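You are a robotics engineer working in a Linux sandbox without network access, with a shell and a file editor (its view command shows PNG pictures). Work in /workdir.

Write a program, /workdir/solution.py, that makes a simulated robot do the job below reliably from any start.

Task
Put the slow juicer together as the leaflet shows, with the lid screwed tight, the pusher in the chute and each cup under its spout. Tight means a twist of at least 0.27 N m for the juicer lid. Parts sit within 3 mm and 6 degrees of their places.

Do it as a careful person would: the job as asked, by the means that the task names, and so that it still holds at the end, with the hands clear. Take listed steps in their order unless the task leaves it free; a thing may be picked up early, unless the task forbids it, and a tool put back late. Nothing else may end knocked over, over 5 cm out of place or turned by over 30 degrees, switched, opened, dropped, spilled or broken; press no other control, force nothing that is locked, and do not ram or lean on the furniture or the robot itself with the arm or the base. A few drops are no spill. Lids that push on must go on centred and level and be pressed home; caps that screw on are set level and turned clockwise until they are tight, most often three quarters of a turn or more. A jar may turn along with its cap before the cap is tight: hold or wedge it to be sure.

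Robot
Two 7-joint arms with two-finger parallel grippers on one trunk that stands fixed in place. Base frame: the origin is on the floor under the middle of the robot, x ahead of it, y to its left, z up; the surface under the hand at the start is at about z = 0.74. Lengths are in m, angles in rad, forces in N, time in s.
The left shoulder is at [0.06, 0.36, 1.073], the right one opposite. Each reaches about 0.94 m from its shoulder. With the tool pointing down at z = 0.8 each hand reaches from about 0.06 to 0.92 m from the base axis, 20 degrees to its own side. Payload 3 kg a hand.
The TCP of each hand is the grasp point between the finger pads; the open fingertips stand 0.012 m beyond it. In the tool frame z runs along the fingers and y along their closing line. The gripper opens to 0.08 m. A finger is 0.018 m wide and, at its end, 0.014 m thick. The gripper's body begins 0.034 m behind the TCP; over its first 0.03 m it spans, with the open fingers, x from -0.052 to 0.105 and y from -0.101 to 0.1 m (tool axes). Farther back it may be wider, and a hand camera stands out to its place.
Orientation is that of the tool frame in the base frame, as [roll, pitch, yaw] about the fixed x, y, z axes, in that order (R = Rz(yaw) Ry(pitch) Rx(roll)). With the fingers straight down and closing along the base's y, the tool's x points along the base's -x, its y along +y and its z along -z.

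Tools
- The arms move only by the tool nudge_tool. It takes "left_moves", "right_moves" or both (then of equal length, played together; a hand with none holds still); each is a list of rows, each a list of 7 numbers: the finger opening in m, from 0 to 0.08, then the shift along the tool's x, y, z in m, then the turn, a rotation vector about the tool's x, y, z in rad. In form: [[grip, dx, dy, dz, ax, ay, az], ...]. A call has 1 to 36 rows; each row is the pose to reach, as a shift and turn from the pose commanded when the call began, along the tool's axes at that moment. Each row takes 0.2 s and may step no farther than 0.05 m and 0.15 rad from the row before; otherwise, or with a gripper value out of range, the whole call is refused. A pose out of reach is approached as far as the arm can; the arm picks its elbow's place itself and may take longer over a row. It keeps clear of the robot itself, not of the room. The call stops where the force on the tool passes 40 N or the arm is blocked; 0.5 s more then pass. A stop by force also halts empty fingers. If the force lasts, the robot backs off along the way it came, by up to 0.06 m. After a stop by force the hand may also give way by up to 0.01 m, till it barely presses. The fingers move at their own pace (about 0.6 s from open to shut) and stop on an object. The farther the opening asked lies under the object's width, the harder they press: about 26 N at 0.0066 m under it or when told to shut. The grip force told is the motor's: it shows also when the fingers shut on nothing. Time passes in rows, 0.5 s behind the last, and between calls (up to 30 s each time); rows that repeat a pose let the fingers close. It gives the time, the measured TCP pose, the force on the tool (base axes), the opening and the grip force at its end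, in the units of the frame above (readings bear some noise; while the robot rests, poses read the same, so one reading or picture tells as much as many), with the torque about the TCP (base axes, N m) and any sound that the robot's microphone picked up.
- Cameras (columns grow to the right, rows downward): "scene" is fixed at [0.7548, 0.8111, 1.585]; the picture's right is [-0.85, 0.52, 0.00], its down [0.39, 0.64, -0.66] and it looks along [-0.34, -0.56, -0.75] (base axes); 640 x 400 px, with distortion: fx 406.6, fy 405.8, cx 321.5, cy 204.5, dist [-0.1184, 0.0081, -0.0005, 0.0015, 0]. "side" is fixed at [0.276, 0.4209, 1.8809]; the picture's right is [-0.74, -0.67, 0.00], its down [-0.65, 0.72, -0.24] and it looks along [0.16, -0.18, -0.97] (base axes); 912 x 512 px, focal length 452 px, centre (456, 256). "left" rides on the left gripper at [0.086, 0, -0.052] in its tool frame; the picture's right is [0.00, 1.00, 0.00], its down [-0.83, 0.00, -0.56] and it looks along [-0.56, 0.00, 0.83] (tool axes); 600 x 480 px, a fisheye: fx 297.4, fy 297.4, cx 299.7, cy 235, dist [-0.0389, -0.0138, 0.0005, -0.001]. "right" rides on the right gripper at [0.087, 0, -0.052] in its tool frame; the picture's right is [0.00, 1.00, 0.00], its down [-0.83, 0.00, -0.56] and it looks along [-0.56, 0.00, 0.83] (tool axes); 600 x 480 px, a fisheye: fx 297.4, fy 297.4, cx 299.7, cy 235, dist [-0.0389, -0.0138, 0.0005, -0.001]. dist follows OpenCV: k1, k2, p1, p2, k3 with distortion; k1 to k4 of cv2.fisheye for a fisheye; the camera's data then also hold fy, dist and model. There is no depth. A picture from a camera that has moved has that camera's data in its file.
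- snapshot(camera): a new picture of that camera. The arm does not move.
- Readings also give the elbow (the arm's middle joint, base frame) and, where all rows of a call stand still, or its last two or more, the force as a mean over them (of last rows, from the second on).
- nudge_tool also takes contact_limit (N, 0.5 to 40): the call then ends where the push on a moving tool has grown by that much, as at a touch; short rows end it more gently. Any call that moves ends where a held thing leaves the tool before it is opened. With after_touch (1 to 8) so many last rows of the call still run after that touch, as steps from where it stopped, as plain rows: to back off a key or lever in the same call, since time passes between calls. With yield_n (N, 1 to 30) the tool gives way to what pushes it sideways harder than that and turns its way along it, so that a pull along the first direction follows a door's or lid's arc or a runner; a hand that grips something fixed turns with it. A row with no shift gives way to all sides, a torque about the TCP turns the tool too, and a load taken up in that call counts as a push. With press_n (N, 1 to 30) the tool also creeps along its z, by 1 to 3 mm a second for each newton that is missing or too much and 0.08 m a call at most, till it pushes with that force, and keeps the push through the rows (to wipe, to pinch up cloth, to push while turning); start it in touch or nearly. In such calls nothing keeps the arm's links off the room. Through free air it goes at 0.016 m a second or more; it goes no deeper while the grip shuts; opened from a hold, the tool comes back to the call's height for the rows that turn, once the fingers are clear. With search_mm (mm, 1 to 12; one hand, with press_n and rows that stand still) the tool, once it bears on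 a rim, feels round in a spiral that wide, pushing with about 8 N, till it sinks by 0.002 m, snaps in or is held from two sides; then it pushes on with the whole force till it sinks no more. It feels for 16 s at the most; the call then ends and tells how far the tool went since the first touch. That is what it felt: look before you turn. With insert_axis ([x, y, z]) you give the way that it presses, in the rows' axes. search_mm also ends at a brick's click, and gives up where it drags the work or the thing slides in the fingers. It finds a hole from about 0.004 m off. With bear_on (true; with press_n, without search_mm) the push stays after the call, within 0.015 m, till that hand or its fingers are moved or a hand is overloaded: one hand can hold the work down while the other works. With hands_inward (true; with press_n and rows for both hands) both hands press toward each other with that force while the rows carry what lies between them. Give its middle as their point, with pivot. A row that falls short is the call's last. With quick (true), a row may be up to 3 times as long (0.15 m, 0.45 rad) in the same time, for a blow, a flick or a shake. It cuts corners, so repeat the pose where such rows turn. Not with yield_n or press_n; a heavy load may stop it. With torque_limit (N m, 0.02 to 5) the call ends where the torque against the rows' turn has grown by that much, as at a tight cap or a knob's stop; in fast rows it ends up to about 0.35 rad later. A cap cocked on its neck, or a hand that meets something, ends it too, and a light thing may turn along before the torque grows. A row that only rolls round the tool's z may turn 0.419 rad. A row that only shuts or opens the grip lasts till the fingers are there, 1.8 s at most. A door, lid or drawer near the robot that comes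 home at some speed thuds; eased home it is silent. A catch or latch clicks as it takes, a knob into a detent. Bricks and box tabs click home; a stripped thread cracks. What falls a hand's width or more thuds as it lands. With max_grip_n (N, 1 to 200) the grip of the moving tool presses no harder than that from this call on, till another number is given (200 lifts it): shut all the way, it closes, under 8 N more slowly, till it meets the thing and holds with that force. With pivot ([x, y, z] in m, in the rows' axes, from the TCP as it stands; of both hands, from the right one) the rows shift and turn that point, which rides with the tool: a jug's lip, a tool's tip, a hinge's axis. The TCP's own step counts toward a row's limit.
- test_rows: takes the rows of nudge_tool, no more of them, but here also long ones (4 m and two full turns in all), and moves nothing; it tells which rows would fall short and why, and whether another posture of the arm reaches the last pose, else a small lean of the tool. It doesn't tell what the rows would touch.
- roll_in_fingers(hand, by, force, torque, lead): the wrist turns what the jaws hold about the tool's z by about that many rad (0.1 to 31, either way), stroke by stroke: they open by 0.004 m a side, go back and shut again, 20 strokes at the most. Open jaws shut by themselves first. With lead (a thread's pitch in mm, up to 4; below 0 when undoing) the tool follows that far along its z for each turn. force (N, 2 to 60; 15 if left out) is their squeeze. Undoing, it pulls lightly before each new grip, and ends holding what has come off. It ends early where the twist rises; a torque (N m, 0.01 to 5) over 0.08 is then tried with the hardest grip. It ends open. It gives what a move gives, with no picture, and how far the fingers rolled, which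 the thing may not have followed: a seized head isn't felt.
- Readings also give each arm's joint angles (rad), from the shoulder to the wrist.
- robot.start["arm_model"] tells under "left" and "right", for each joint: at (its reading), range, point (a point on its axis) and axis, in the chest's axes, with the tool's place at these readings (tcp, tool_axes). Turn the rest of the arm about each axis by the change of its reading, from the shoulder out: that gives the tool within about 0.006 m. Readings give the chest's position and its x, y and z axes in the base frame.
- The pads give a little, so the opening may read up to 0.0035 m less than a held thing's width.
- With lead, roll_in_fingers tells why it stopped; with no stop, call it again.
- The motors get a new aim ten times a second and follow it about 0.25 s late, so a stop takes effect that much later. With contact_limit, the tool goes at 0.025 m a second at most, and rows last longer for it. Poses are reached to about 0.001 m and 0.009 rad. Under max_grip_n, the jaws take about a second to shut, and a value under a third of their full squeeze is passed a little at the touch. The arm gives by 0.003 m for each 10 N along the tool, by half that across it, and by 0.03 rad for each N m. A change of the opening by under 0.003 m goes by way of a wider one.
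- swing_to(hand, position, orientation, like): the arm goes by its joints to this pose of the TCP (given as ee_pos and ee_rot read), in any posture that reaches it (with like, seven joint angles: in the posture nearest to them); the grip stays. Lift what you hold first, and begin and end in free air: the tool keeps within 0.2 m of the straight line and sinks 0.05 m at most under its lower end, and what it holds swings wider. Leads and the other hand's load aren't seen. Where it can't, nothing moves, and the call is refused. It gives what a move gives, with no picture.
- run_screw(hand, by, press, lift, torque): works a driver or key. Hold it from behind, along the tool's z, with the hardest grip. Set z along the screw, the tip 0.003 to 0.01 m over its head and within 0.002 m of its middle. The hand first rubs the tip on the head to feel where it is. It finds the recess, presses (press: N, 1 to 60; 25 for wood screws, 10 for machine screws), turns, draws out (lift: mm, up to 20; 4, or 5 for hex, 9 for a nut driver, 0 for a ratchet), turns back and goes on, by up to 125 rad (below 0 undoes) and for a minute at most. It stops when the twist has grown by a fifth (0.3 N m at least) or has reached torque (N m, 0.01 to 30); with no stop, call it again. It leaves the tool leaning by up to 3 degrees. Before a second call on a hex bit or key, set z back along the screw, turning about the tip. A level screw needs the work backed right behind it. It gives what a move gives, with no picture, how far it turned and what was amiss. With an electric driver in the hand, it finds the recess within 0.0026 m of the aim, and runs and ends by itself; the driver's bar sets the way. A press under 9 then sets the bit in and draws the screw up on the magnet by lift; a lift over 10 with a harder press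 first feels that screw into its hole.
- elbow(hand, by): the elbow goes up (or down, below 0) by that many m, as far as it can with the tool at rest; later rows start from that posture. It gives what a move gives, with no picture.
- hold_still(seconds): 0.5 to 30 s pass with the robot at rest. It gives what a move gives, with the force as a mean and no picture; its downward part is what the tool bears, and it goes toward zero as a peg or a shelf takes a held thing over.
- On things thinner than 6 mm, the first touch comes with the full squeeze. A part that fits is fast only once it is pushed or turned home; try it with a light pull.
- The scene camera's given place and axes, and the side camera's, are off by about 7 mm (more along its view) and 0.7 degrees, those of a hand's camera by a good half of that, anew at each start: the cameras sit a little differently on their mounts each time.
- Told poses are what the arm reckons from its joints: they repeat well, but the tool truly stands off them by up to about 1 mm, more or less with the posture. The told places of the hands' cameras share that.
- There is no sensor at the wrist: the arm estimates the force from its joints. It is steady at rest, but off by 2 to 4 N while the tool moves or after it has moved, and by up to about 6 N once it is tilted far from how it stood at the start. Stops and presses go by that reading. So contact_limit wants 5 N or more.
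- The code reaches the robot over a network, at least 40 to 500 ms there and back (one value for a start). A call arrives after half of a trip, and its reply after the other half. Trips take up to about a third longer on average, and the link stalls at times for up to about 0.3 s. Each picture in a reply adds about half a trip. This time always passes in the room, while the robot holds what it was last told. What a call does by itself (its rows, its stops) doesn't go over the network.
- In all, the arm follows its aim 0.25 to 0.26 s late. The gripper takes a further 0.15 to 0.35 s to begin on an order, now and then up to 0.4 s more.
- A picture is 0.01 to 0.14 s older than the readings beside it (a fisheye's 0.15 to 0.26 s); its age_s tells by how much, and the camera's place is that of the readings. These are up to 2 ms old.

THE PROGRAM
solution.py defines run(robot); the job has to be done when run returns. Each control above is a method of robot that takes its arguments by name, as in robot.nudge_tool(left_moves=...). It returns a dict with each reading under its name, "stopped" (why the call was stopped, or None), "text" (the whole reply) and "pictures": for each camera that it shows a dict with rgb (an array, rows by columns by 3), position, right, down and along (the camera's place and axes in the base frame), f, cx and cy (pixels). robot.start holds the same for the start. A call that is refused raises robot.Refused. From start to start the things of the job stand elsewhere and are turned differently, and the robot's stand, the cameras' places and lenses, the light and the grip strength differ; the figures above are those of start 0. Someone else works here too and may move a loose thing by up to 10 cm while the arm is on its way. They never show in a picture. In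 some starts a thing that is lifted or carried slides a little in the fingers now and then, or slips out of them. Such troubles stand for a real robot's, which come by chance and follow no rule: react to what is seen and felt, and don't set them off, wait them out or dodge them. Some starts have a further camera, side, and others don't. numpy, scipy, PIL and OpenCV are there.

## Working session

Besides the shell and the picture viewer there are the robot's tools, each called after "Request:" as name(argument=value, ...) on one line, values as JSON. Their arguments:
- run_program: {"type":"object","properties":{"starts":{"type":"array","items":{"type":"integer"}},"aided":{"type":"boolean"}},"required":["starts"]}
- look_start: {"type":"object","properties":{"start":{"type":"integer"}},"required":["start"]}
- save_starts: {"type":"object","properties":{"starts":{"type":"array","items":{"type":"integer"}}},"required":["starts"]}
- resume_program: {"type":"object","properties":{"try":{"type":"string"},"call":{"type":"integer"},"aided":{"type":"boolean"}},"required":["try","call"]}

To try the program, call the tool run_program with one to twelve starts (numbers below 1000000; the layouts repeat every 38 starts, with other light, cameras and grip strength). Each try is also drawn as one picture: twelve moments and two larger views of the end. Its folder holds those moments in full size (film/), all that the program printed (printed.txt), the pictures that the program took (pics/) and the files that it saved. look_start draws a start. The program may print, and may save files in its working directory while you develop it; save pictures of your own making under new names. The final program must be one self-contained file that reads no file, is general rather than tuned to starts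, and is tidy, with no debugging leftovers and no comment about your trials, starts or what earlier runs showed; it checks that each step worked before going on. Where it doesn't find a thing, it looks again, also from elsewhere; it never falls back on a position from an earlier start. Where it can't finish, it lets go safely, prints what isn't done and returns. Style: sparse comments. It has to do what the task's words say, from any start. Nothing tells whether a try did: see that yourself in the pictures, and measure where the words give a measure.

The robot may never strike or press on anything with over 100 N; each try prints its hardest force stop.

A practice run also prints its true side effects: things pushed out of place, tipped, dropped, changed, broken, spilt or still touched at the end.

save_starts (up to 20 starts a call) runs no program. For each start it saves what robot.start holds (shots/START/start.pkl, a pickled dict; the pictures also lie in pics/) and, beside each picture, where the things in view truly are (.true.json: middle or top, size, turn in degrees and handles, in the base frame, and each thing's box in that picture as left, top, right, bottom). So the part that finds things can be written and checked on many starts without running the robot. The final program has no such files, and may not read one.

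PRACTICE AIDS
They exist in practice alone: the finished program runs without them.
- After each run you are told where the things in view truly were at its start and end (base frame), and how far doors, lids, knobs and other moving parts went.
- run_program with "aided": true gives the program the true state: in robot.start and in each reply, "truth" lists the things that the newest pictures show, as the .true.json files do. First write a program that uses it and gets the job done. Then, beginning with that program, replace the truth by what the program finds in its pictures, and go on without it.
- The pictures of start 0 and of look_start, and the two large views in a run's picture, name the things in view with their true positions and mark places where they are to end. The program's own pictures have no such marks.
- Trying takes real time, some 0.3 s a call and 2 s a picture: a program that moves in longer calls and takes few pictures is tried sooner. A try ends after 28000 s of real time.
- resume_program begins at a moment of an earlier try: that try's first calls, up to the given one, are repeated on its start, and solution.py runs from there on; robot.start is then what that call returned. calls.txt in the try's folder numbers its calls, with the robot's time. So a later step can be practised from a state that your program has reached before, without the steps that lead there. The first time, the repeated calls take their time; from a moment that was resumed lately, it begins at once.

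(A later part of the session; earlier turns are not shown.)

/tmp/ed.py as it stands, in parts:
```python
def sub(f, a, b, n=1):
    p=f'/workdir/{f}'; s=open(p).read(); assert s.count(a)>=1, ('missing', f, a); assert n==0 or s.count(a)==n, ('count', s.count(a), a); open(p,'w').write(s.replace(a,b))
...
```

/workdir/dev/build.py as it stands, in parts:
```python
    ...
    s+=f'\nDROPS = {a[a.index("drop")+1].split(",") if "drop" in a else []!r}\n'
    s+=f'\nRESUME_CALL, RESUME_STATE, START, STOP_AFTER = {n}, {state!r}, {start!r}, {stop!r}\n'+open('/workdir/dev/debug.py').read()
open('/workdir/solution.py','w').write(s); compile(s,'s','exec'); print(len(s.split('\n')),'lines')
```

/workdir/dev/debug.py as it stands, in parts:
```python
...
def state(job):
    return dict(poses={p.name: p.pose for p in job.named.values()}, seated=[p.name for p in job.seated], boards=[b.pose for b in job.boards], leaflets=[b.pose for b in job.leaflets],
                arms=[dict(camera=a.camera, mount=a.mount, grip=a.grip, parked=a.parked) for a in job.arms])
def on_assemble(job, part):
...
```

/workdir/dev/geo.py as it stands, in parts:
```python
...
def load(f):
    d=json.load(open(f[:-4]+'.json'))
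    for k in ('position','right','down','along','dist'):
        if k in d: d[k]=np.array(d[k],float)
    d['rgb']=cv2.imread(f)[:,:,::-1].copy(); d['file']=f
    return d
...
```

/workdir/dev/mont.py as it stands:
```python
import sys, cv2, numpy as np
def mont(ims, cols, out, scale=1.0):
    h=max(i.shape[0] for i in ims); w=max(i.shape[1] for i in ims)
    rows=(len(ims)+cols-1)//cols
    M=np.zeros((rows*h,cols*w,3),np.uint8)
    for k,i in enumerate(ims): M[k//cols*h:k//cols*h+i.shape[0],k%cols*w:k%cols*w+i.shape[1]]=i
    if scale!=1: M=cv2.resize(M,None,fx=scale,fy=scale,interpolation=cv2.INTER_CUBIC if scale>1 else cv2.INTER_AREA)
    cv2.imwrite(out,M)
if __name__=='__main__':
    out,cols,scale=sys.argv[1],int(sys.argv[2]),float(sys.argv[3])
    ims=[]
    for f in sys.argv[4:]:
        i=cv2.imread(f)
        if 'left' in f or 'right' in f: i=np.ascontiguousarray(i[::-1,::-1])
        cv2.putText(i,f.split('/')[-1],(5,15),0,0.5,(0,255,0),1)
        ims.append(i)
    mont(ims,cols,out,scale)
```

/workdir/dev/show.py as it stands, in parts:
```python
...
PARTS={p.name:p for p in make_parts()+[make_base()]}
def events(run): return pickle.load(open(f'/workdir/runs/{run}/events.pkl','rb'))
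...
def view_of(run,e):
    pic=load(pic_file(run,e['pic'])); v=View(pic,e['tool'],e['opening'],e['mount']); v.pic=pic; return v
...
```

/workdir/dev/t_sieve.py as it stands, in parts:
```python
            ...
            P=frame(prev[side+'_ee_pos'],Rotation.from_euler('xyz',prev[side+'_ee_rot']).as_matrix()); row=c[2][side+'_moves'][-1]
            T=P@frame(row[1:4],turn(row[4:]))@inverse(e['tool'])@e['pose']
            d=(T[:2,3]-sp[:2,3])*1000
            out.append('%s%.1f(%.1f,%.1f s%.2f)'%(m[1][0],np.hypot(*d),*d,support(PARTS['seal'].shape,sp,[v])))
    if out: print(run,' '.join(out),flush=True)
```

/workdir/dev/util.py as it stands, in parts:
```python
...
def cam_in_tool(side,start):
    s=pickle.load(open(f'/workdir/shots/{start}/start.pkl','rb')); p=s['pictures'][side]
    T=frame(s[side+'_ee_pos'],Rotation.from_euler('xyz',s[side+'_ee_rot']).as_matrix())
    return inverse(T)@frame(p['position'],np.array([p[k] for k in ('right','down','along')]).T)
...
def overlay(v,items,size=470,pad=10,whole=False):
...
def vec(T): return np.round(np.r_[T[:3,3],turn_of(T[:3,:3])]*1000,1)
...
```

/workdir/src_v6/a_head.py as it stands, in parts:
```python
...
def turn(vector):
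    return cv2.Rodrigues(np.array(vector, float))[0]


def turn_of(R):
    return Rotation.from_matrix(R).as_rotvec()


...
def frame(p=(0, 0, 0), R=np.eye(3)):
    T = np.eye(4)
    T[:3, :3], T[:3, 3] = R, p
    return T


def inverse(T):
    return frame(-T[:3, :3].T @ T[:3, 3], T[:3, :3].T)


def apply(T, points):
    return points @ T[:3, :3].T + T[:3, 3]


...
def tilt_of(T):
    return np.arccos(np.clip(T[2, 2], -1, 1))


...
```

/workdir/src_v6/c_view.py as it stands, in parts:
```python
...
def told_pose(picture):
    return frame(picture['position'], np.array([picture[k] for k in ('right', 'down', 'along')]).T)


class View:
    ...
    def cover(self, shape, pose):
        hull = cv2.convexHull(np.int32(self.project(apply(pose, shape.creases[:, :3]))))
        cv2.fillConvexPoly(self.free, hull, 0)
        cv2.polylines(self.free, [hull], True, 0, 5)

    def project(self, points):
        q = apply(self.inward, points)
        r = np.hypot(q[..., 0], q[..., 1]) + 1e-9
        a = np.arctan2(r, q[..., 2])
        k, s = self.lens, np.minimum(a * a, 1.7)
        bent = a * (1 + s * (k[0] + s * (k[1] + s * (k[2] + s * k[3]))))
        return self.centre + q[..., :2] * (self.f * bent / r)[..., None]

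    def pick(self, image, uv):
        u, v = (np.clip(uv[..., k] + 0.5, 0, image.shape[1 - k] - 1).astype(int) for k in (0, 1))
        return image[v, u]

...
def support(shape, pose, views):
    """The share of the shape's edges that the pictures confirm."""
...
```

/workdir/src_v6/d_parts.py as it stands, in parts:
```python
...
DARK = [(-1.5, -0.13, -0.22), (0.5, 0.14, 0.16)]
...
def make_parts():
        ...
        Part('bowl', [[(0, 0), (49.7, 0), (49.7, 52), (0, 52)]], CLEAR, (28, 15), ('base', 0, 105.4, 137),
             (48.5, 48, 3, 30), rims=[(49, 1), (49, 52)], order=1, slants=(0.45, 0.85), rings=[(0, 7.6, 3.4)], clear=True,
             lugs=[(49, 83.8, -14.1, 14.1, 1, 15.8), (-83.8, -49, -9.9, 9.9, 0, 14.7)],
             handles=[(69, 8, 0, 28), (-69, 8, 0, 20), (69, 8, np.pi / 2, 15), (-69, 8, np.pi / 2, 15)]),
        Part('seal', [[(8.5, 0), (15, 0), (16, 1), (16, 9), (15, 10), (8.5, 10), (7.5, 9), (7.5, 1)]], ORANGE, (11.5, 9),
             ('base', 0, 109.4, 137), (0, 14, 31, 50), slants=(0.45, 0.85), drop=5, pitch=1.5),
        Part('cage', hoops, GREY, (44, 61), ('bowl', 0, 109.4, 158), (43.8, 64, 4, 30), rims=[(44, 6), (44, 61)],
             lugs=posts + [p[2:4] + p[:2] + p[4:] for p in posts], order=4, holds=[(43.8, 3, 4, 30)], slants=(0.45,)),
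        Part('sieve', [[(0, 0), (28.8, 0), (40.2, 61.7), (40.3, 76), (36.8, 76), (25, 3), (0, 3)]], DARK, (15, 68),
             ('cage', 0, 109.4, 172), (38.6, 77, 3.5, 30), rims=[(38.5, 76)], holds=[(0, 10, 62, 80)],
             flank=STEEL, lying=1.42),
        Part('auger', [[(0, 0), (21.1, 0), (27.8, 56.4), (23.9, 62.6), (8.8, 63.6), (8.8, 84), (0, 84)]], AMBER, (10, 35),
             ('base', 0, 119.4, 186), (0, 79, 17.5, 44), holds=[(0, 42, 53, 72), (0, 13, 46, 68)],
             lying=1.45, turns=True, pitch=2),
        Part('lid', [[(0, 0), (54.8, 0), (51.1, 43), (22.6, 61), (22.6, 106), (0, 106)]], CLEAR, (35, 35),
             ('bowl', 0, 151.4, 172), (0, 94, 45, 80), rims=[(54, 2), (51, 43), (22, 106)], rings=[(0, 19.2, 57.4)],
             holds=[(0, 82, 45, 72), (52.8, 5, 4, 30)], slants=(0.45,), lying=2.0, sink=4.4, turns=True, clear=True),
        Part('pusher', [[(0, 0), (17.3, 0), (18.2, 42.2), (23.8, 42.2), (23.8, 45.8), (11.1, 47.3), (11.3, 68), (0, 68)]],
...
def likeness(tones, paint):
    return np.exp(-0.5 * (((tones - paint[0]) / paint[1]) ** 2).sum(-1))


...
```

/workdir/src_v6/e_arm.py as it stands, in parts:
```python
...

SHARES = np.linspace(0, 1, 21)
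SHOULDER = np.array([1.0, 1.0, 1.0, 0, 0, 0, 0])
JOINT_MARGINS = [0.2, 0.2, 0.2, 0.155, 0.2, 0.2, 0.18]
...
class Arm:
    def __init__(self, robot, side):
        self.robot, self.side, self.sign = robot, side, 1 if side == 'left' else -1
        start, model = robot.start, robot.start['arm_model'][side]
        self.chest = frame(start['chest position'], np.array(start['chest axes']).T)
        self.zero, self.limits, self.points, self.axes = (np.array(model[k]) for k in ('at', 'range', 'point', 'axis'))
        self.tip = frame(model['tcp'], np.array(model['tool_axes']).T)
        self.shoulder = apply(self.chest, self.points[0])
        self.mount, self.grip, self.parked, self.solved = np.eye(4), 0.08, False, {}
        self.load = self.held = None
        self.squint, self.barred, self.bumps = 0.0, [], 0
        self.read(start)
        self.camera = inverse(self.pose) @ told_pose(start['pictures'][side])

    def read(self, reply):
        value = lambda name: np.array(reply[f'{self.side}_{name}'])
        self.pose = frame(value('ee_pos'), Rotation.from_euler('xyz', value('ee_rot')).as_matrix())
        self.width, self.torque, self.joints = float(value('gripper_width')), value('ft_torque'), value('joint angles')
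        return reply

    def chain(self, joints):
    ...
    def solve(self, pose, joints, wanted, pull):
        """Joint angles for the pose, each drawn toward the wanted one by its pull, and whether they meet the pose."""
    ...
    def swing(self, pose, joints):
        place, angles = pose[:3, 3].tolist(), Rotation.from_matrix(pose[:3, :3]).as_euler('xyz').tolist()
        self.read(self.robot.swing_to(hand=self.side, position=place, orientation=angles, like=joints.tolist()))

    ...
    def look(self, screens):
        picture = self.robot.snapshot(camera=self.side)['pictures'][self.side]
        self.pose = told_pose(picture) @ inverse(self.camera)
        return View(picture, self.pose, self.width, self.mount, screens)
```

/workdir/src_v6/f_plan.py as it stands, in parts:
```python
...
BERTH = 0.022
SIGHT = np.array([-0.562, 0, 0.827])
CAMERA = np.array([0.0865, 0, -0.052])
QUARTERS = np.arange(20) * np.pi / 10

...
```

```bash
cd /workdir; head -8 runs/030_start116/printed.txt; cd dev; cat > t_seal.py <<'E'
from show import *
ims=[]
for run,n,b in (('029_start116',238,(614.8,-101.4)),('029_start116',245,(614.8,-101.4))):
    e=[e for e in events(run) if e['pic']==n][0]; v=view_of(run,e)
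    im0=overlay(v,[(PARTS['sieve'].shape,e['pose'])],size=500,pad=25)
    v.cover(PARTS['sieve'].shape,e['pose'])
    s0=frame([*np.array(b)/1000,TABLE+0.1094])
    sp=fit(PARTS['seal'].shape,s0,[v],(4,3,2,1.5,1,1),(0.002,0.002,1e-4,1e-4,1e-4,0.002))
    bp=fit(PARTS['base'].shape,frame([*np.array(b)/1000,TABLE]),[v],(4,3,2,1.5,1,1),(0.002,0.002,1e-4,1e-4,1e-4,0.002))
    print(vec(sp),vec(bp),vec(e['pose']),v.place)
    ims+=[overlay(v,[(PARTS['seal'].shape,sp)],size=500,pad=25),im0]
mont(ims,4,'/workdir/v/a.png')
E
python3 t_seal.py
```

```text
[ 0.5785 -0.1009  0.9936] [3.136, -0.005, 1.576]
siev[  2.   0. 163.] wipe[  2.   0. 140.] shaf[  0.   0. 114.] juic[  1.   0. 131.]
0 0 [ -0.3  -0.4 194.6] [-0.8, 0.6, -1.2] [-0.06, -0.05, -0.01] stopped in row 11 (l siev[  2.   0. 156.] wipe[  2.   0. 140.] shaf[  0.   0. 114.] juic[  1.   0. 131.]
-1 0 [-1.200e+00 -1.000e-01  1.858e+02] [-0.2, 0.3, 1.2] [0.03, 0.07, -0.05]  siev[  1.   0. 147.] wipe[  2.   0. 140.] shaf[  0.   0. 114.] juic[  1.   0. 131.]
-2 0 [-2.200e+00 -1.000e-01  1.857e+02] [0.1, 0.4, -0.8] [-0.03, 0.09, 0.04]  siev[  0.   0. 147.] wipe[  2.   0. 140.] shaf[  0.   0. 114.] juic[  1.   0. 131.]
-3 0 [ -2.5  -0.3 185.6] [0.5, 0.4, 0.5] [-0.03, 0.08, -0.06]  siev[  0.   0. 147.] wipe[  1.   0. 140.] shaf[  0.   0. 114.] juic[  1.   0. 131.]
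-4 0 [ -3.4  -0.5 185.6] [-1.7, 1.7, -0.7] [-0.21, -0.14, 0.03]  siev[ -1.   0. 147.] wipe[  0.   0. 140.] shaf[ -1.   0. 114.] juic[  1.   0. 131.]
-5 0 [ -5.    0.5 185.7] [-0.4, 1.3, -0.1] [-0.23, 0.03, 0.06]  siev[ -3.   0. 147.] wipe[ -1.   0. 140.] shaf[ -1.   0. 114.] juic[  1.   0. 131.]
[ 616.1 -101.   849.4   -0.    -0.     0. ] [ 616.4 -101.3  740.     0.     0.     0.6] [ 618.1 -100.3  917.2    3.7   -0.5   42.1] [ 0.585 -0.016  1.045]
[ 616.1 -100.9  849.4   -0.    -0.    -0. ] [ 616.3 -101.   740.     0.     0.     0.5] [ 617.2 -100.5  916.6   -2.2    4.8   50.7] [ 0.584 -0.015  1.043]
```

View /workdir/v/a.png

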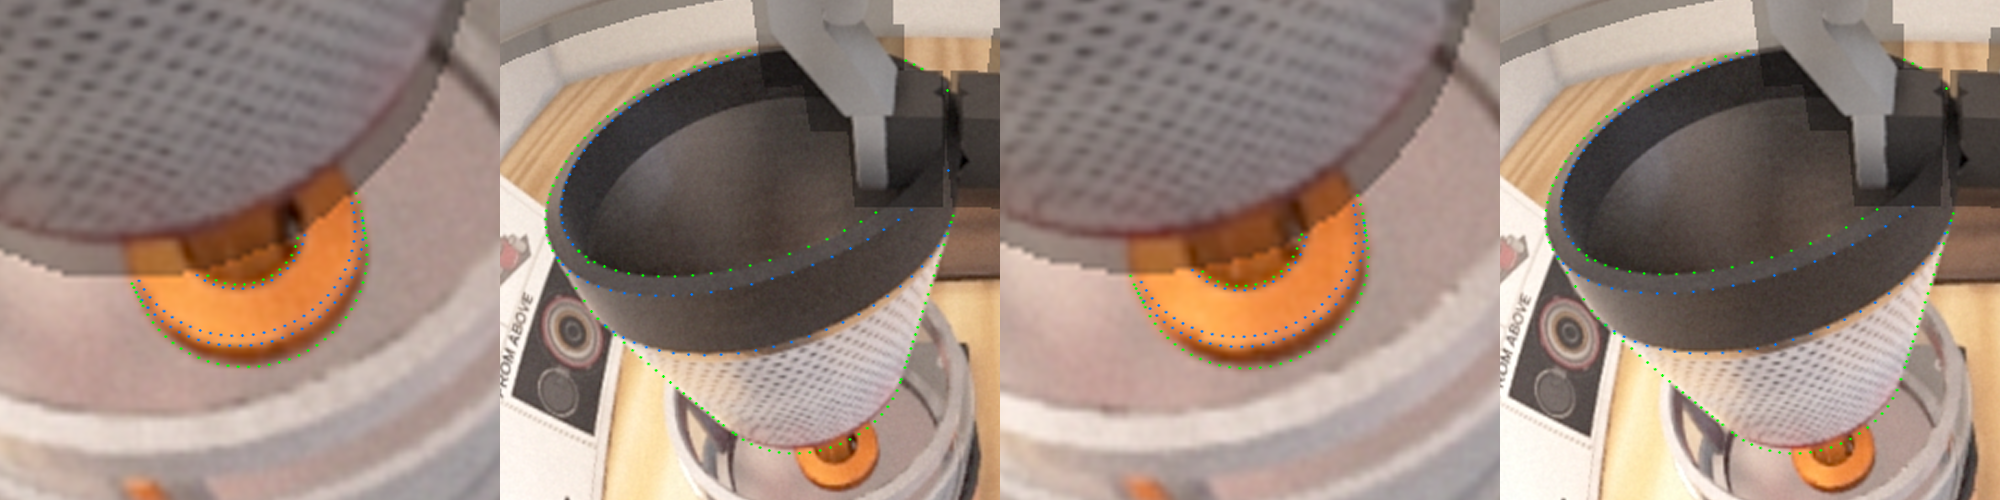

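```bash
cd /workdir/dev; python3 - <<'E'
s=open('t_sieve.py').read()
s=s.replace("T=P@frame(row[1:4],turn(row[4:]))@inverse(e['tool'])@e['pose']","""if max(k for k in calls if k<n)<last: gap=(P-e['tool'])[:3,3]*1000; P=e['tool']
            else: gap=np.zeros(3)
            T=P@frame(row[1:4],turn(row[4:]))@inverse(e['tool'])@e['pose']""").replace("'%s%.1f(%.1f,%.1f s%.2f)'%(m[1][0],np.hypot(*d),*d,support(PARTS['seal'].shape,sp,[v]))","'%s%.1f(%.1f,%.1f g%.1f)'%(m[1][0],np.hypot(*d),*d,np.linalg.norm(gap))")
open('t_sieve.py','w').write(s)
E
python3 t_sieve.py
```

```text
019_start18 T0.8(0.2,0.8 g1.5)
019_start38 T0.2(0.0,-0.2 g1.8)
019_start40 T1.4(0.0,1.4 g1.8)
019_start41 T1.2(-0.4,1.1 g2.0)
019_start42 F1.6(-0.3,-1.6 g1.6) F1.6(-0.3,-1.6 g1.3) F1.5(1.0,-1.1 g0.0) T2.0(-1.5,-1.3 g0.0)
019_start43 T1.0(0.3,0.9 g1.9)
019_start45 T2.3(1.0,2.0 g1.7)
019_start46 T1.3(-0.1,1.3 g1.8)
019_start48 T1.0(0.4,-0.9 g1.7)
019_start50 T0.7(0.5,0.5 g2.1)
019_start52 T0.7(0.7,-0.2 g1.6)
019_start53 T1.9(0.1,1.9 g1.6)
020_start39 T1.3(-1.1,0.7 g1.9)
020_start44 T1.7(-0.1,1.7 g1.2)
020_start47 T0.5(0.1,0.5 g2.6)
020_start57 T1.3(1.3,-0.2 g1.2)
021_start20 T0.9(-0.6,0.7 g1.5)
021_start21 T0.4(0.1,0.4 g2.4)
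021_start22 F1.3(1.3,0.0 g2.0) T1.4(1.4,0.1 g1.8)
021_start23 T0.7(-0.5,-0.5 g1.9)
021_start24 T0.8(0.8,-0.2 g1.9)
021_start25 T0.7(0.1,0.7 g1.7)
021_start26 T0.4(0.4,-0.1 g1.3)
021_start27 T1.0(-0.8,0.5 g2.7)
022_start103 T0.4(-0.3,0.2 g2.4)
022_start27 T0.2(0.2,-0.0 g2.3)
022_start65 T0.8(0.4,0.6 g2.0)
023_start102 T0.2(-0.1,0.1 g0.9)
023_start56 T0.3(0.3,-0.1 g2.1)
023_start58 T1.1(0.7,-0.9 g1.5)
023_start59 T1.4(1.4,0.2 g1.9)
023_start62 T1.6(-1.5,-0.7 g1.7)
023_start63 T0.9(0.6,0.7 g2.1)
023_start64 T1.6(1.1,1.2 g1.3)
023_start76 T0.8(0.6,0.5 g1.0)
025_start77 T0.3(0.3,-0.1 g2.0)
025_start78 F1.7(1.7,0.4 g1.6) F1.7(1.6,0.3 g1.4) F2.7(2.7,0.4 g0.0) F0.4(0.2,0.4 g0.0) F2.2(1.4,1.6 g0.0) F1.5(1.3,-0.8 g0.0) F1.3(1.3,0.4 g1.6) F0.9(0.8,0.3 g1.8) F1.9(1.9,0.4 g0.0) T0.7(-0.6,0.4 g0.0)
025_start79 T0.7(0.2,-0.7 g1.8)
025_start80 T0.9(-0.7,-0.6 g1.9)
025_start81 T0.8(0.4,0.7 g2.7)
025_start82 F1.0(0.8,0.7 g1.3) T0.5(0.4,-0.1 g1.1)
025_start84 T1.2(-0.2,1.1 g1.6)
025_start85 F1.4(0.9,-1.1 g1.3) F1.4(0.9,-1.0 g1.8) F2.4(2.1,-1.0 g0.0) T1.0(-0.2,-1.0 g0.0)
025_start87 T1.9(0.8,1.7 g2.4)
025_start88 T0.6(0.0,0.6 g1.2)
026_start100 T0.4(-0.4,-0.2 g1.9)
026_start89 T1.0(0.2,1.0 g2.2)
026_start90 T1.7(-0.2,1.7 g1.2)
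026_start91 T0.8(-0.5,0.6 g1.2)
026_start92 F1.2(1.2,0.1 g1.4) F1.1(1.1,-0.0 g1.4) F2.3(2.3,-0.0 g0.0) F0.1(-0.1,-0.0 g0.0) F1.0(0.9,0.3 g0.0) F2.1(0.9,-1.9 g0.0) F1.2(0.8,-0.8 g1.6) F1.2(0.9,-0.8 g1.7) F2.0(1.9,-0.7 g0.0) F0.8(-0.5,-0.6 g0.0) T0.9(0.7,0.5 g0.0)
026_start93 T0.4(0.0,0.4 g1.1)
026_start94 T0.5(0.3,0.5 g2.0)
026_start95 T0.6(0.3,0.5 g2.5)
026_start96 T0.8(-0.2,0.8 g1.6)
026_start97 T0.8(0.0,0.8 g1.3)
029_start114 T1.2(0.7,0.9 g1.7)
029_start115 T0.8(0.7,-0.4 g1.6)
029_start116 F1.7(1.6,0.6 g1.7) F1.8(1.7,0.6 g1.8) F2.6(2.6,0.5 g0.0) F0.4(0.3,0.4 g0.0) F2.1(1.4,1.6 g0.0) F1.5(1.2,-0.8 g0.0) F1.5(1.4,0.3 g2.1) F0.7(0.6,-0.2 g2.0) F1.8(1.8,-0.1 g0.0) T0.7(-0.5,-0.5 g0.0)
029_start117 T1.2(-1.0,0.7 g1.2)
029_start118 T0.3(-0.2,0.1 g2.2)
029_start119 T0.8(0.7,0.1 g1.5)
029_start120 T0.8(-0.3,0.8 g1.2)
029_start122 T0.2(-0.0,-0.2 g1.9)
029_start123 F0.8(0.3,0.7 g2.3) F0.8(0.4,0.7 g2.1) F1.4(1.3,0.6 g0.0) T1.2(-1.1,0.5 g0.0)
029_start97 T0.7(0.2,0.7 g1.6)
029_start98 T0.5(0.2,-0.5 g1.8)
```

```bash
cd /workdir/dev; cat > t_gap.py <<'E'
from show import *
run=sys.argv[1]; a,b=map(int,sys.argv[2:4])
ev={e['pic']:e for e in events(run)}; calls={c[0]:c for c in pickle.load(open(f'/workdir/runs/{run}/calls.pkl','rb'))}
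own=None
for n in range(a,b):
    if n in calls:
        _,name,k,r=calls[n]; side=k.get('hand') or ('left' if 'left_moves' in k else 'right')
        P=frame(r[side+'_ee_pos'],Rotation.from_euler('xyz',r[side+'_ee_rot']).as_matrix())
        want=''
        if name=='nudge_tool' and own is not None:
            row=k[side+'_moves'][-1]; W=own@frame(row[1:4],turn(row[4:])); want='want %s rows %d'%(np.round(W[:3,3]*1000,1),len(k[side+'_moves']))
        print(n,name,'got',np.round(P[:3,3]*1000,1),want,'t',r['clock']); own=P
    elif n in ev:
        own=ev[n]['tool']; print(n,'picture       ',np.round(own[:3,3]*1000,1))
E
python3 t_gap.py 029_start116 233 272
```

```text
233 nudge_tool got [437.9 179.2 845.9]  t 414.5
234 nudge_tool got [ 575.5 -102.6 1018. ] want [ 576.2 -101.4 1018.9] rows 20 t 420.6
235 nudge_tool got [ 576.  -101.  1019.2] want [ 576.2 -101.4 1018.9] rows 2 t 421.6
236 picture        [ 578.  -100.9 1019.2]
237 nudge_tool got [ 578.6 -101.   994. ] want [ 580.1 -100.5  993.6] rows 4 t 423.7
238 picture        [ 580.3 -100.8  993.7]
239 nudge_tool got [ 577.8 -101.4  934.1] want [ 580.1 -100.7  922.9] rows 20 t 428.7
240 nudge_tool got [ 577.9 -101.3  997.7] want [ 577.8 -101.4  997.5] rows 6 t 430.6
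241 picture        [ 579.8 -100.9  997.4]
242 nudge_tool got [ 578.8 -100.7  993.2] want [ 580.1 -100.7  993.4] rows 2 t 432.2
243 picture        [ 580.7 -100.3  993.4]
244 nudge_tool got [ 578.2 -101.3  993.1] want [ 579.9 -100.5  993.3] rows 2 t 433.8
245 picture        [ 579.9 -100.7  993.2]
246 nudge_tool got [ 577.3 -101.3  933.1] want [ 580.1 -100.6  922.8] rows 20 t 438.9
247 nudge_tool got [ 578.1 -101.2  997.5] want [ 577.3 -101.3  997.4] rows 6 t 440.8
248 picture        [ 579.8 -100.8  997.3]
249 nudge_tool got [ 578.1 -101.3  993.3] want [ 580.  -100.5  993.4] rows 2 t 442.3
250 picture        [ 579.6 -100.9  993.1]
251 nudge_tool got [ 578.8 -101.   994. ] want [ 580.9 -100.6  993.5] rows 2 t 444.0
252 nudge_tool got [ 581.2 -100.1  935.6] want [ 580.9 -100.6  922.9] rows 20 t 448.2
253 nudge_tool got [ 581.3 -100.6  997.4] want [ 581.2 -100.1  997.5] rows 6 t 450.1
254 picture        [ 583.2 -100.1  997.4]
255 nudge_tool got [ 578.3 -100.9  993.5] want [ 580.  -100.5  993.3] rows 2 t 451.8
256 picture        [ 580.3 -100.6  993.1]
257 nudge_tool got [ 576.9 -100.6  993.5] want [ 578.8 -100.5  993.4] rows 2 t 453.4
258 nudge_tool got [ 577.8 -101.1  933.9] want [ 578.8 -100.5  922.8] rows 20 t 457.7
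259 nudge_tool got [ 578.  -100.3  997.2] want [ 577.8 -101.1  997.4] rows 6 t 459.6
260 picture        [ 579.9 -100.2  997.3]
261 nudge_tool got [ 578.6 -101.7  993.3] want [ 580.1 -100.7  993.3] rows 2 t 461.2
262 picture        [ 580.  -101.3  993.2]
263 nudge_tool got [578.5 -99.4 993.6] want [579.7 -99.4 993.4] rows 2 t 463.0
264 nudge_tool got [578.9 -99.7 935.2] want [579.7 -99.4 922.8] rows 20 t 467.2
265 nudge_tool got [579.  -99.1 997.5] want [578.9 -99.7 997.4] rows 6 t 469.1
266 picture        [580.9 -98.5 997.2]
267 nudge_tool got [ 578.1 -101.2  993.4] want [ 579.9 -100.5  993.3] rows 2 t 470.8
268 picture        [ 579.5 -100.8  993.2]
269 nudge_tool got [ 578.4 -102.2  994.1] want [ 579.8 -101.7  993.3] rows 2 t 472.6
270 nudge_tool got [ 579.  -101.4  934.6] want [ 579.8 -101.7  922.7] rows 20 t 476.9
271 nudge_tool got [ 579.1 -102.3  997.3] want [ 579.  -101.4  997.3] rows 6 t 478.7
```

```bash
cd /workdir/dev; cat > t_gap2.py <<'E'
from show import *
for run in sys.argv[1:]:
    ev={e['pic']:e for e in events(run)}; calls={c[0]:c for c in pickle.load(open(f'/workdir/runs/{run}/calls.pkl','rb'))}
    for side in ('left','right'):
        A=[];y=[];rot=[]
        for n,e in ev.items():
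            if e['side']!=side or n-1 not in calls: continue
            r=calls[n-1][3]; P=frame(r[side+'_ee_pos'],Rotation.from_euler('xyz',r[side+'_ee_rot']).as_matrix())
            A.append(np.hstack([P[:3,:3],-np.eye(3)])); y.append((e['tool']-P)[:3,3]*1000); rot.append(turn_of(e['tool'][:3,:3]@P[:3,:3].T)*1000)
        A=np.vstack(A); y=np.concatenate(y); rot=np.concatenate(rot)
        x=np.linalg.solve(A.T@A+0.02*np.eye(6),A.T@y); xr=np.linalg.solve(A.T@A+0.02*np.eye(6),A.T@rot)
        print(run,side,len(y)//3,'c',x[:3].round(1),'b',x[3:].round(1),'rms %.2f -> %.2f'%(y.std(),(y-A@x).std()),'| rot',xr.round(1),'rms %.2f -> %.2f'%(rot.std(),(rot-A@xr).std()))
E
python3 t_gap2.py 029_start11{4,5,6,7,8,9} 029_start12{0,1}; python3 - <<'E'
exec(open('/workdir/dev/util.py').read())
for s in range(12): print(s,vec(cam_in_tool('left',s)),vec(cam_in_tool('right',s)))
E
```

```text
029_start114 left 27 c [-1.4  0.2 -0.6] b [1.6 0.1 0.5] rms 0.72 -> 0.17 | rot [-0.5 -1.2  0.6  0.1 -1.4  0.1] rms 1.00 -> 0.68
029_start114 right 39 c [-1.  -0.6 -0.5] b [ 1.1 -0.8  0.1] rms 0.87 -> 0.16 | rot [ 0.5 -1.1 -0.1 -0.2 -1.2  1.9] rms 1.42 -> 0.63
029_start115 left 25 c [ 0.9 -0.4  0.1] b [-0.8 -0.7 -0.2] rms 0.61 -> 0.16 | rot [-1.1  0.7  0.   0.2  0.1  0.7] rms 0.97 -> 0.58
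029_start115 right 39 c [0.9 0.3 0.5] b [-1.  -0.  -0.2] rms 0.63 -> 0.17 | rot [-0.3  0.5  0.  -0.   0.3 -0.7] rms 0.76 -> 0.62
029_start116 left 49 c [ 0.9  0.6 -0.2] b [-1.2  0.5  0.2] rms 0.80 -> 0.18 | rot [-0.7  0.8 -1.1 -0.2  0.6  0.7] rms 1.12 -> 0.60
029_start116 right 39 c [ 0.5  1.  -0. ] b [-0.5  0.9 -0. ] rms 0.72 -> 0.18 | rot [-1.7  0.6 -1.2  0.1  0.7  1.7] rms 1.19 -> 0.65
029_start117 left 27 c [ 0.5  1.1 -0.1] b [-0.5  1.   0.2] rms 0.66 -> 0.20 | rot [ 0.2 -0.1 -1.   0.5 -0.   0.6] rms 0.79 -> 0.64
029_start117 right 34 c [-0.3  1.  -0.1] b [ 0.2  0.9 -0.1] rms 0.69 -> 0.21 | rot [-0.2 -0.6  2.2  0.2 -0.4 -2.5] rms 0.84 -> 0.65
029_start118 left 19 c [ 1.2 -0.5  0.2] b [-1.1 -0.5 -0.2] rms 0.82 -> 0.20 | rot [-1.3  0.8  0.7  0.7  0.1 -0.8] rms 0.99 -> 0.64
029_start118 right 45 c [ 0.8  0.3 -0.1] b [-1.   0.3  0.1] rms 0.63 -> 0.16 | rot [-0.6  0.2  1.5  0.9  0.  -0.2] rms 1.15 -> 0.91
029_start119 left 24 c [ 0.9  0.7 -0.1] b [-0.9  0.8  0.3] rms 0.68 -> 0.14 | rot [ 0.3  0.2  0.6 -0.7 -0.3 -0.4] rms 0.72 -> 0.58
029_start119 right 36 c [ 0.2  1.2 -0.2] b [-0.1  1.   0.1] rms 0.72 -> 0.18 | rot [ 0.4 -0.3 -0.7 -0.7 -0.6  0.2] rms 0.67 -> 0.58
029_start120 left 26 c [-0.4  1.  -0.1] b [0.3 1.1 0.3] rms 0.68 -> 0.18 | rot [-0.6 -0.9 -1.5  0.1 -1.7  1.2] rms 0.89 -> 0.60
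029_start120 right 38 c [-1.   0.5 -0.3] b [ 0.8  0.6 -0.1] rms 0.74 -> 0.18 | rot [ 0.1 -1.   0.9  0.1 -1.7  0.1] rms 1.19 -> 0.59
029_start121 left 26 c [ 1.4 -1.2 -0. ] b [-1.2 -1.1  0.1] rms 1.12 -> 0.18 | rot [ 1.2 -0.5 -0.7 -2.1 -1.3  0.8] rms 1.19 -> 0.58
029_start121 right 31 c [ 1.3 -0.1  0.3] b [-1.3 -0.1 -0.2] rms 0.94 -> 0.19 | rot [ 2.7 -1.2  0.8 -1.9 -1.6 -0.4] rms 1.95 -> 0.70
0 [  87.5   -0.3  -52.1 -466.7 -467.5 1519.4] [  87.8    0.4  -51.8 -467.7 -468.  1519.7]
1 [  85.4   -0.6  -52.1 -468.1 -468.8 1518.1] [  85.9   -1.2  -51.9 -468.7 -469.3 1517.1]
2 [  85.1    0.   -51.9 -469.8 -466.5 1520.5] [  85.3   -0.6  -52.2 -468.4 -466.9 1520.1]
3 [  86.6    1.4  -51.9 -467.2 -467.1 1520.3] [  85.7    1.3  -52.1 -465.9 -467.3 1519.9]
4 [  87.1   -1.3  -52.1 -468.  -466.3 1519.6] [  87.6   -0.5  -52.1 -466.9 -468.9 1520.2]
5 [  86.1   -1.3  -52.  -466.3 -466.3 1519.1] [  86.9   -1.1  -52.1 -467.1 -467.8 1518.4]
6 [  86.6   -1.3  -52.  -467.1 -468.2 1520.3] [  87.6   -0.6  -52.1 -468.3 -468.8 1520.7]
7 [  87.6    0.7  -52.1 -467.1 -468.  1519.3] [  86.9    1.3  -52.1 -466.5 -467.4 1521.6]
8 [  86.2   -0.8  -51.8 -465.3 -467.3 1520.8] [  86.8   -0.6  -52.2 -465.6 -466.7 1520.3]
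9 [  86.5   -1.   -51.9 -466.2 -468.4 1520.5] [  87.2   -0.7  -52.2 -466.8 -467.7 1519.8]
10 [  86.1   -0.7  -52.2 -466.6 -468.9 1522.3] [  86.6   -0.8  -52.2 -466.4 -468.2 1521.3]
11 [  86.1   -1.2  -52.  -467.9 -468.4 1519.5] [  86.7   -0.7  -51.9 -468.3 -468.8 1520.4]
```

```bash
cd /workdir/dev; python3 - <<'E'
from show import *
for run in ['029_start%d'%k for k in range(114,124)]:
    st=pickle.load(open(f'/workdir/runs/{run}/states.pkl','rb'))['bowl'][1]
    ev={e['pic']:e for e in events(run)}; calls={c[0]:c for c in pickle.load(open(f'/workdir/runs/{run}/calls.pkl','rb'))}
    out=[]
    for side,a in zip(('left','right'),st['arms']):
        A=[];y=[];rot=[]
        for n,e in ev.items():
            if e['side']!=side or n-1 not in calls: continue
            r=calls[n-1][3]; P=frame(r[side+'_ee_pos'],Rotation.from_euler('xyz',r[side+'_ee_rot']).as_matrix())
            told=e['tool']@a['camera']
            A.append(np.hstack([P[:3,:3],-np.eye(3)[:,:2]])); y.append((told-P)[:3,3]*1000); rot.append(turn_of(P[:3,:3].T@told[:3,:3]))
        A=np.vstack(A); y=np.concatenate(y); x=np.linalg.lstsq(A,y,rcond=None)[0]
        out.append('%s rms %.2f rot %s'%(x.round(2),(y-A@x).std(),(np.mean(rot,0)*1000).round(1)))
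    print(run,*out)
print(turn_of(np.array([[0,1,0],[-0.827,0,-0.562],[-0.562,0,0.827]]).T)*1000)
E
cat t_tones.py | head -40
```

```text
029_start114 [ 86.47   0.11 -52.02   1.54   0.09] rms 0.18 rot [-466.5 -468.4 1520.8] [ 86.4    0.02 -52.1    0.98  -0.79] rms 0.15 rot [-467.9 -467.4 1521.3]
029_start115 [ 86.4    0.03 -52.02  -0.79  -0.68] rms 0.16 rot [-468.2 -467.1 1519.2] [ 86.41   0.02 -52.03  -0.94   0.02] rms 0.18 rot [-468.  -467.8 1519.1]
029_start116 [ 86.32  -0.06 -52.    -1.1    0.48] rms 0.19 rot [-468.  -467.7 1521.2] [ 86.42   0.04 -52.08  -0.42   0.94] rms 0.18 rot [-467.6 -468.3 1521.1]
029_start117 [ 85.22  -0.   -50.41  -0.47   0.98] rms 0.21 rot [-467.8 -467.3 1518. ] [ 86.43   0.   -52.07   0.16   0.94] rms 0.21 rot [-467.7 -467.4 1518.1]
029_start118 [ 86.42   0.02 -52.06  -1.09  -0.58] rms 0.21 rot [-468.1 -467.9 1519.6] [ 86.36  -0.01 -52.08  -0.99   0.23] rms 0.16 rot [-467.2 -467.4 1519.8]
029_start119 [ 86.36   0.07 -52.01  -0.89   0.82] rms 0.15 rot [-466.9 -467.4 1519.5] [ 86.42  -0.01 -52.02  -0.14   0.99] rms 0.18 rot [-468.6 -467.6 1519.4]
029_start120 [ 86.38   0.06 -52.01   0.24   1.07] rms 0.19 rot [-465.9 -467.9 1519.2] [ 86.45   0.02 -52.11   0.74   0.57] rms 0.18 rot [-467.7 -466.6 1519.8]
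029_start121 [ 86.41  -0.02 -52.05  -1.24  -0.99] rms 0.16 rot [-466.7 -466.7 1519.1] [ 86.41   0.02 -52.14  -1.33  -0.04] rms 0.19 rot [-468.6 -467.2 1518.8]
029_start122 [ 85.72  -0.05 -50.98   1.28   0.21] rms 0.14 rot [-466.9 -467.  1518.4] [ 86.46  -0.04 -52.08   1.08  -0.61] rms 0.19 rot [-468.6 -467.  1518.9]
029_start123 [ 86.39   0.15 -52.     1.36   0.55] rms 0.19 rot [-467.2 -468.5 1520.5] [ 86.44  -0.   -52.07   1.12  -0.32] rms 0.16 rot [-467.7 -467.4 1520.6]
[-467.521 -467.521 1519.764]
from show import *
import os
from multiprocessing import Pool
def one(run):
    out=[]
    try: ev=events(run)
    except Exception: return out
    seen=Counter()
    for e in ev:
        if e['kind']!='inspect' or seen[e['name']]>=2 or tilt_of(e['pose'])>0.5: continue
        seen[e['name']]+=1
        try: v=view_of(run,e)
        except Exception: continue
        p=PARTS[e['name']]; pts=apply(e['pose'],p.spots); t=v.pick(v.tone,v.project(pts[v.shows(pts,p.shape)]))
        rgb=np.float32(v.pic['rgb']); tone=np.log(cv2.GaussianBlur(rgb,(0,0),0.7)+12)@np.float32([[1/3,1/3,1/3],[1,-1,0],[0,1,-1]]).T
        if len(t): out.append((run,e['side'],e['name'],t,(tone-v.tone)[200,300]))
    return out
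if __name__=='__main__':
    runs=[os.path.basename(d) for d in sorted(glob.glob('/workdir/runs/0*')) if int(os.path.basename(d)[:3]) in (18,19,21,22,23,25,26)]
    with Pool(2) as P: R=sum(P.map(one,runs),[])
    pickle.dump(R,open('tones.pkl','wb'))
    for n,p in PARTS.items():
        rows=[r for r in R if r[2]==n]
        if not rows: continue
        M=np.array([r[3].mean(0) for r in rows]); L=np.array([likeness(r[3],p.paint).mean() for r in rows])
        print(n,len(rows),'model',p.paint,'\n   lo',np.round(np.percentile(M,1,0),2),'med',np.round(np.median(M,0),2),'hi',np.round(np.percentile(M,99,0),2),'like',np.round(np.percentile(L,[0,2,10,50]),2))
    W=np.array([r[4] for r in R]); print('wood',np.round(np.percentile(W,[0,2,50,98,100],0),2))
```

```bash
cd /workdir; python3 - <<'E'
exec(open('/tmp/ed.py').read())
sub('src/f_plan.py',"SIGHT = np.array([-0.562, 0, 0.827])\nCAMERA = np.array([0.0865, 0, -0.052])\n","")
sub('src/e_arm.py',"SHARES = np.linspace(0, 1, 21)\n","CAMERA = np.array([0.0864, 0, -0.052])\nSIGHT = np.array([-0.562, 0, 0.827])\nSHARES = np.linspace(0, 1, 21)\n")
sub('src/e_arm.py',"""        self.squint, self.barred, self.bumps = 0.0, [], 0
        self.read(start)
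        self.camera = inverse(self.pose) @ told_pose(start['pictures'][side])
""","""        self.offset, self.squint, self.barred, self.bumps = np.zeros(3), 0.0, [], 0
        self.read(start)
        self.camera = frame(CAMERA, self.pose[:3, :3].T @ told_pose(start['pictures'][side])[:3, :3])
        self.align(start)
""")
sub('src/e_arm.py',"""        self.pose = frame(value('ee_pos'), Rotation.from_euler('xyz', value('ee_rot')).as_matrix())
        self.width, self.torque, self.joints = float(value('gripper_width')), value('ft_torque'), value('joint angles')
        return reply
""","""        self.pose = frame(value('ee_pos') + self.offset, Rotation.from_euler('xyz', value('ee_rot')).as_matrix())
        self.width, self.torque, self.joints = float(value('gripper_width')), value('ft_torque'), value('joint angles')
        return reply

    def align(self, reply):
        \"\"\"Takes the pose from the camera's told place, and notes how far the readings stand off that.\"\"\"
        picture = reply['pictures'][self.side]
        self.pose = told_pose(picture) @ inverse(self.camera)
        self.offset = self.pose[:3, 3] - reply[f'{self.side}_ee_pos']
        return picture
""")
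sub('src/e_arm.py',"place, angles = pose[:3, 3].tolist(), Rotation","place, angles = (pose[:3, 3] - self.offset).tolist(), Rotation")
sub('src/e_arm.py',"""        picture = self.robot.snapshot(camera=self.side)['pictures'][self.side]
        self.pose = told_pose(picture) @ inverse(self.camera)
""","""        picture = self.align(self.robot.snapshot(camera=self.side))
""")
sub('src/c_view.py',"""    return frame(picture['position'], np.array([picture[k] for k in ('right', 'down', 'along')]).T)
""","""    axes = np.array([picture[k] for k in ('right', 'down', 'along')]).T
    return frame(picture['position'], turn(turn_of(axes)))
""")
sub('src/d_parts.py',"DARK, (15, 68),\n             ('cage', 0, 109.4, 172)","DARK, (38.5, 70),\n             ('seal', 0, 109.4, 172)")
sub('dev/debug.py',"dict(camera=a.camera, mount","dict(camera=a.camera, offset=a.offset, mount")
E
cd dev; cat > t_spot.py <<'E'
from show import *
import os
from multiprocessing import Pool
def one(run):
    out=[]
    try: ev=events(run)
    except Exception: return out
    for e in ev:
        if e['kind']!='inspect' or e['name']!='sieve': continue
        try: v=view_of(run,e)
        except Exception: continue
        row=[tilt_of(e['pose'])]
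        for r,z in ((15,68),(38.5,70)):
            a=np.arange(8)*np.pi/4; pts=apply(e['pose'],np.c_[r*np.cos(a),r*np.sin(a),np.full(8,z)]*MM); t=v.pick(v.tone,v.project(pts))
            row+=[likeness(t,DARK).mean(),*np.median(t,0)]
        out.append(row)
    return out
if __name__=='__main__':
    runs=[os.path.basename(d) for d in sorted(glob.glob('/workdir/runs/0*')) if int(os.path.basename(d)[:3]) in (18,19,21,22,23,25,26,29)]
    with Pool(2) as P: R=np.array(sum(P.map(one,runs),[]))
    print(np.percentile(R[R[:,0]<0.5],[0,2,10,50,90,100],0).round(2)); print(R[R[:,0]>0.5].round(2))
E
python3 t_spot.py
```

```text
[[ 0.    0.07 -2.21 -0.2  -0.4   0.24 -1.53 -0.22 -0.35]
 [ 0.    0.18 -2.14 -0.18 -0.34  0.29 -1.47 -0.19 -0.33]
 [ 0.    0.27 -1.81 -0.11 -0.28  0.4  -1.38 -0.17 -0.31]
 [ 0.    0.62 -1.36 -0.06 -0.2   0.52 -1.17 -0.11 -0.28]
 [ 0.    0.79 -1.08  0.03 -0.08  0.6  -1.04 -0.04 -0.25]
 [ 0.25  0.91 -0.89  0.12 -0.02  0.69 -0.85  0.06 -0.21]]
[[ 1.4   0.36 -0.85 -0.12 -0.31  0.44 -0.97 -0.11 -0.3 ]
 [ 1.4   0.33 -0.8  -0.13 -0.32  0.49 -0.99 -0.13 -0.31]
 [ 1.39  0.32 -0.82 -0.16 -0.32  0.36 -0.93 -0.15 -0.32]
 [ 1.39  0.29 -0.79 -0.16 -0.32  0.35 -0.91 -0.17 -0.3 ]
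 [ 1.4   0.37 -0.86 -0.12 -0.3   0.46 -0.98 -0.12 -0.31]
 [ 1.4   0.32 -0.79 -0.13 -0.31  0.49 -0.99 -0.14 -0.31]
 [ 1.39  0.32 -0.84 -0.14 -0.32  0.38 -0.93 -0.13 -0.31]
 [ 1.39  0.33 -0.87 -0.15 -0.33  0.43 -0.95 -0.14 -0.31]
 [ 1.38  0.75 -1.32 -0.1  -0.29  0.58 -1.16 -0.09 -0.3 ]
 [ 1.38  0.74 -1.3  -0.15 -0.3   0.57 -1.26 -0.1  -0.26]
 [ 1.38  0.76 -1.33 -0.09 -0.29  0.61 -1.18 -0.11 -0.25]
 [ 1.38  0.7  -1.36 -0.15 -0.31  0.63 -1.31 -0.11 -0.26]]
```

```bash
cd /workdir; python3 - <<'E'
exec(open('/tmp/ed.py').read())
sub('src/d_parts.py',"DARK, (38.5, 70),","BLACK, (38.5, 70),")
E
python3 dev/build.py; awk 'length>125' src/*.py
```

```text
1817 lines
```

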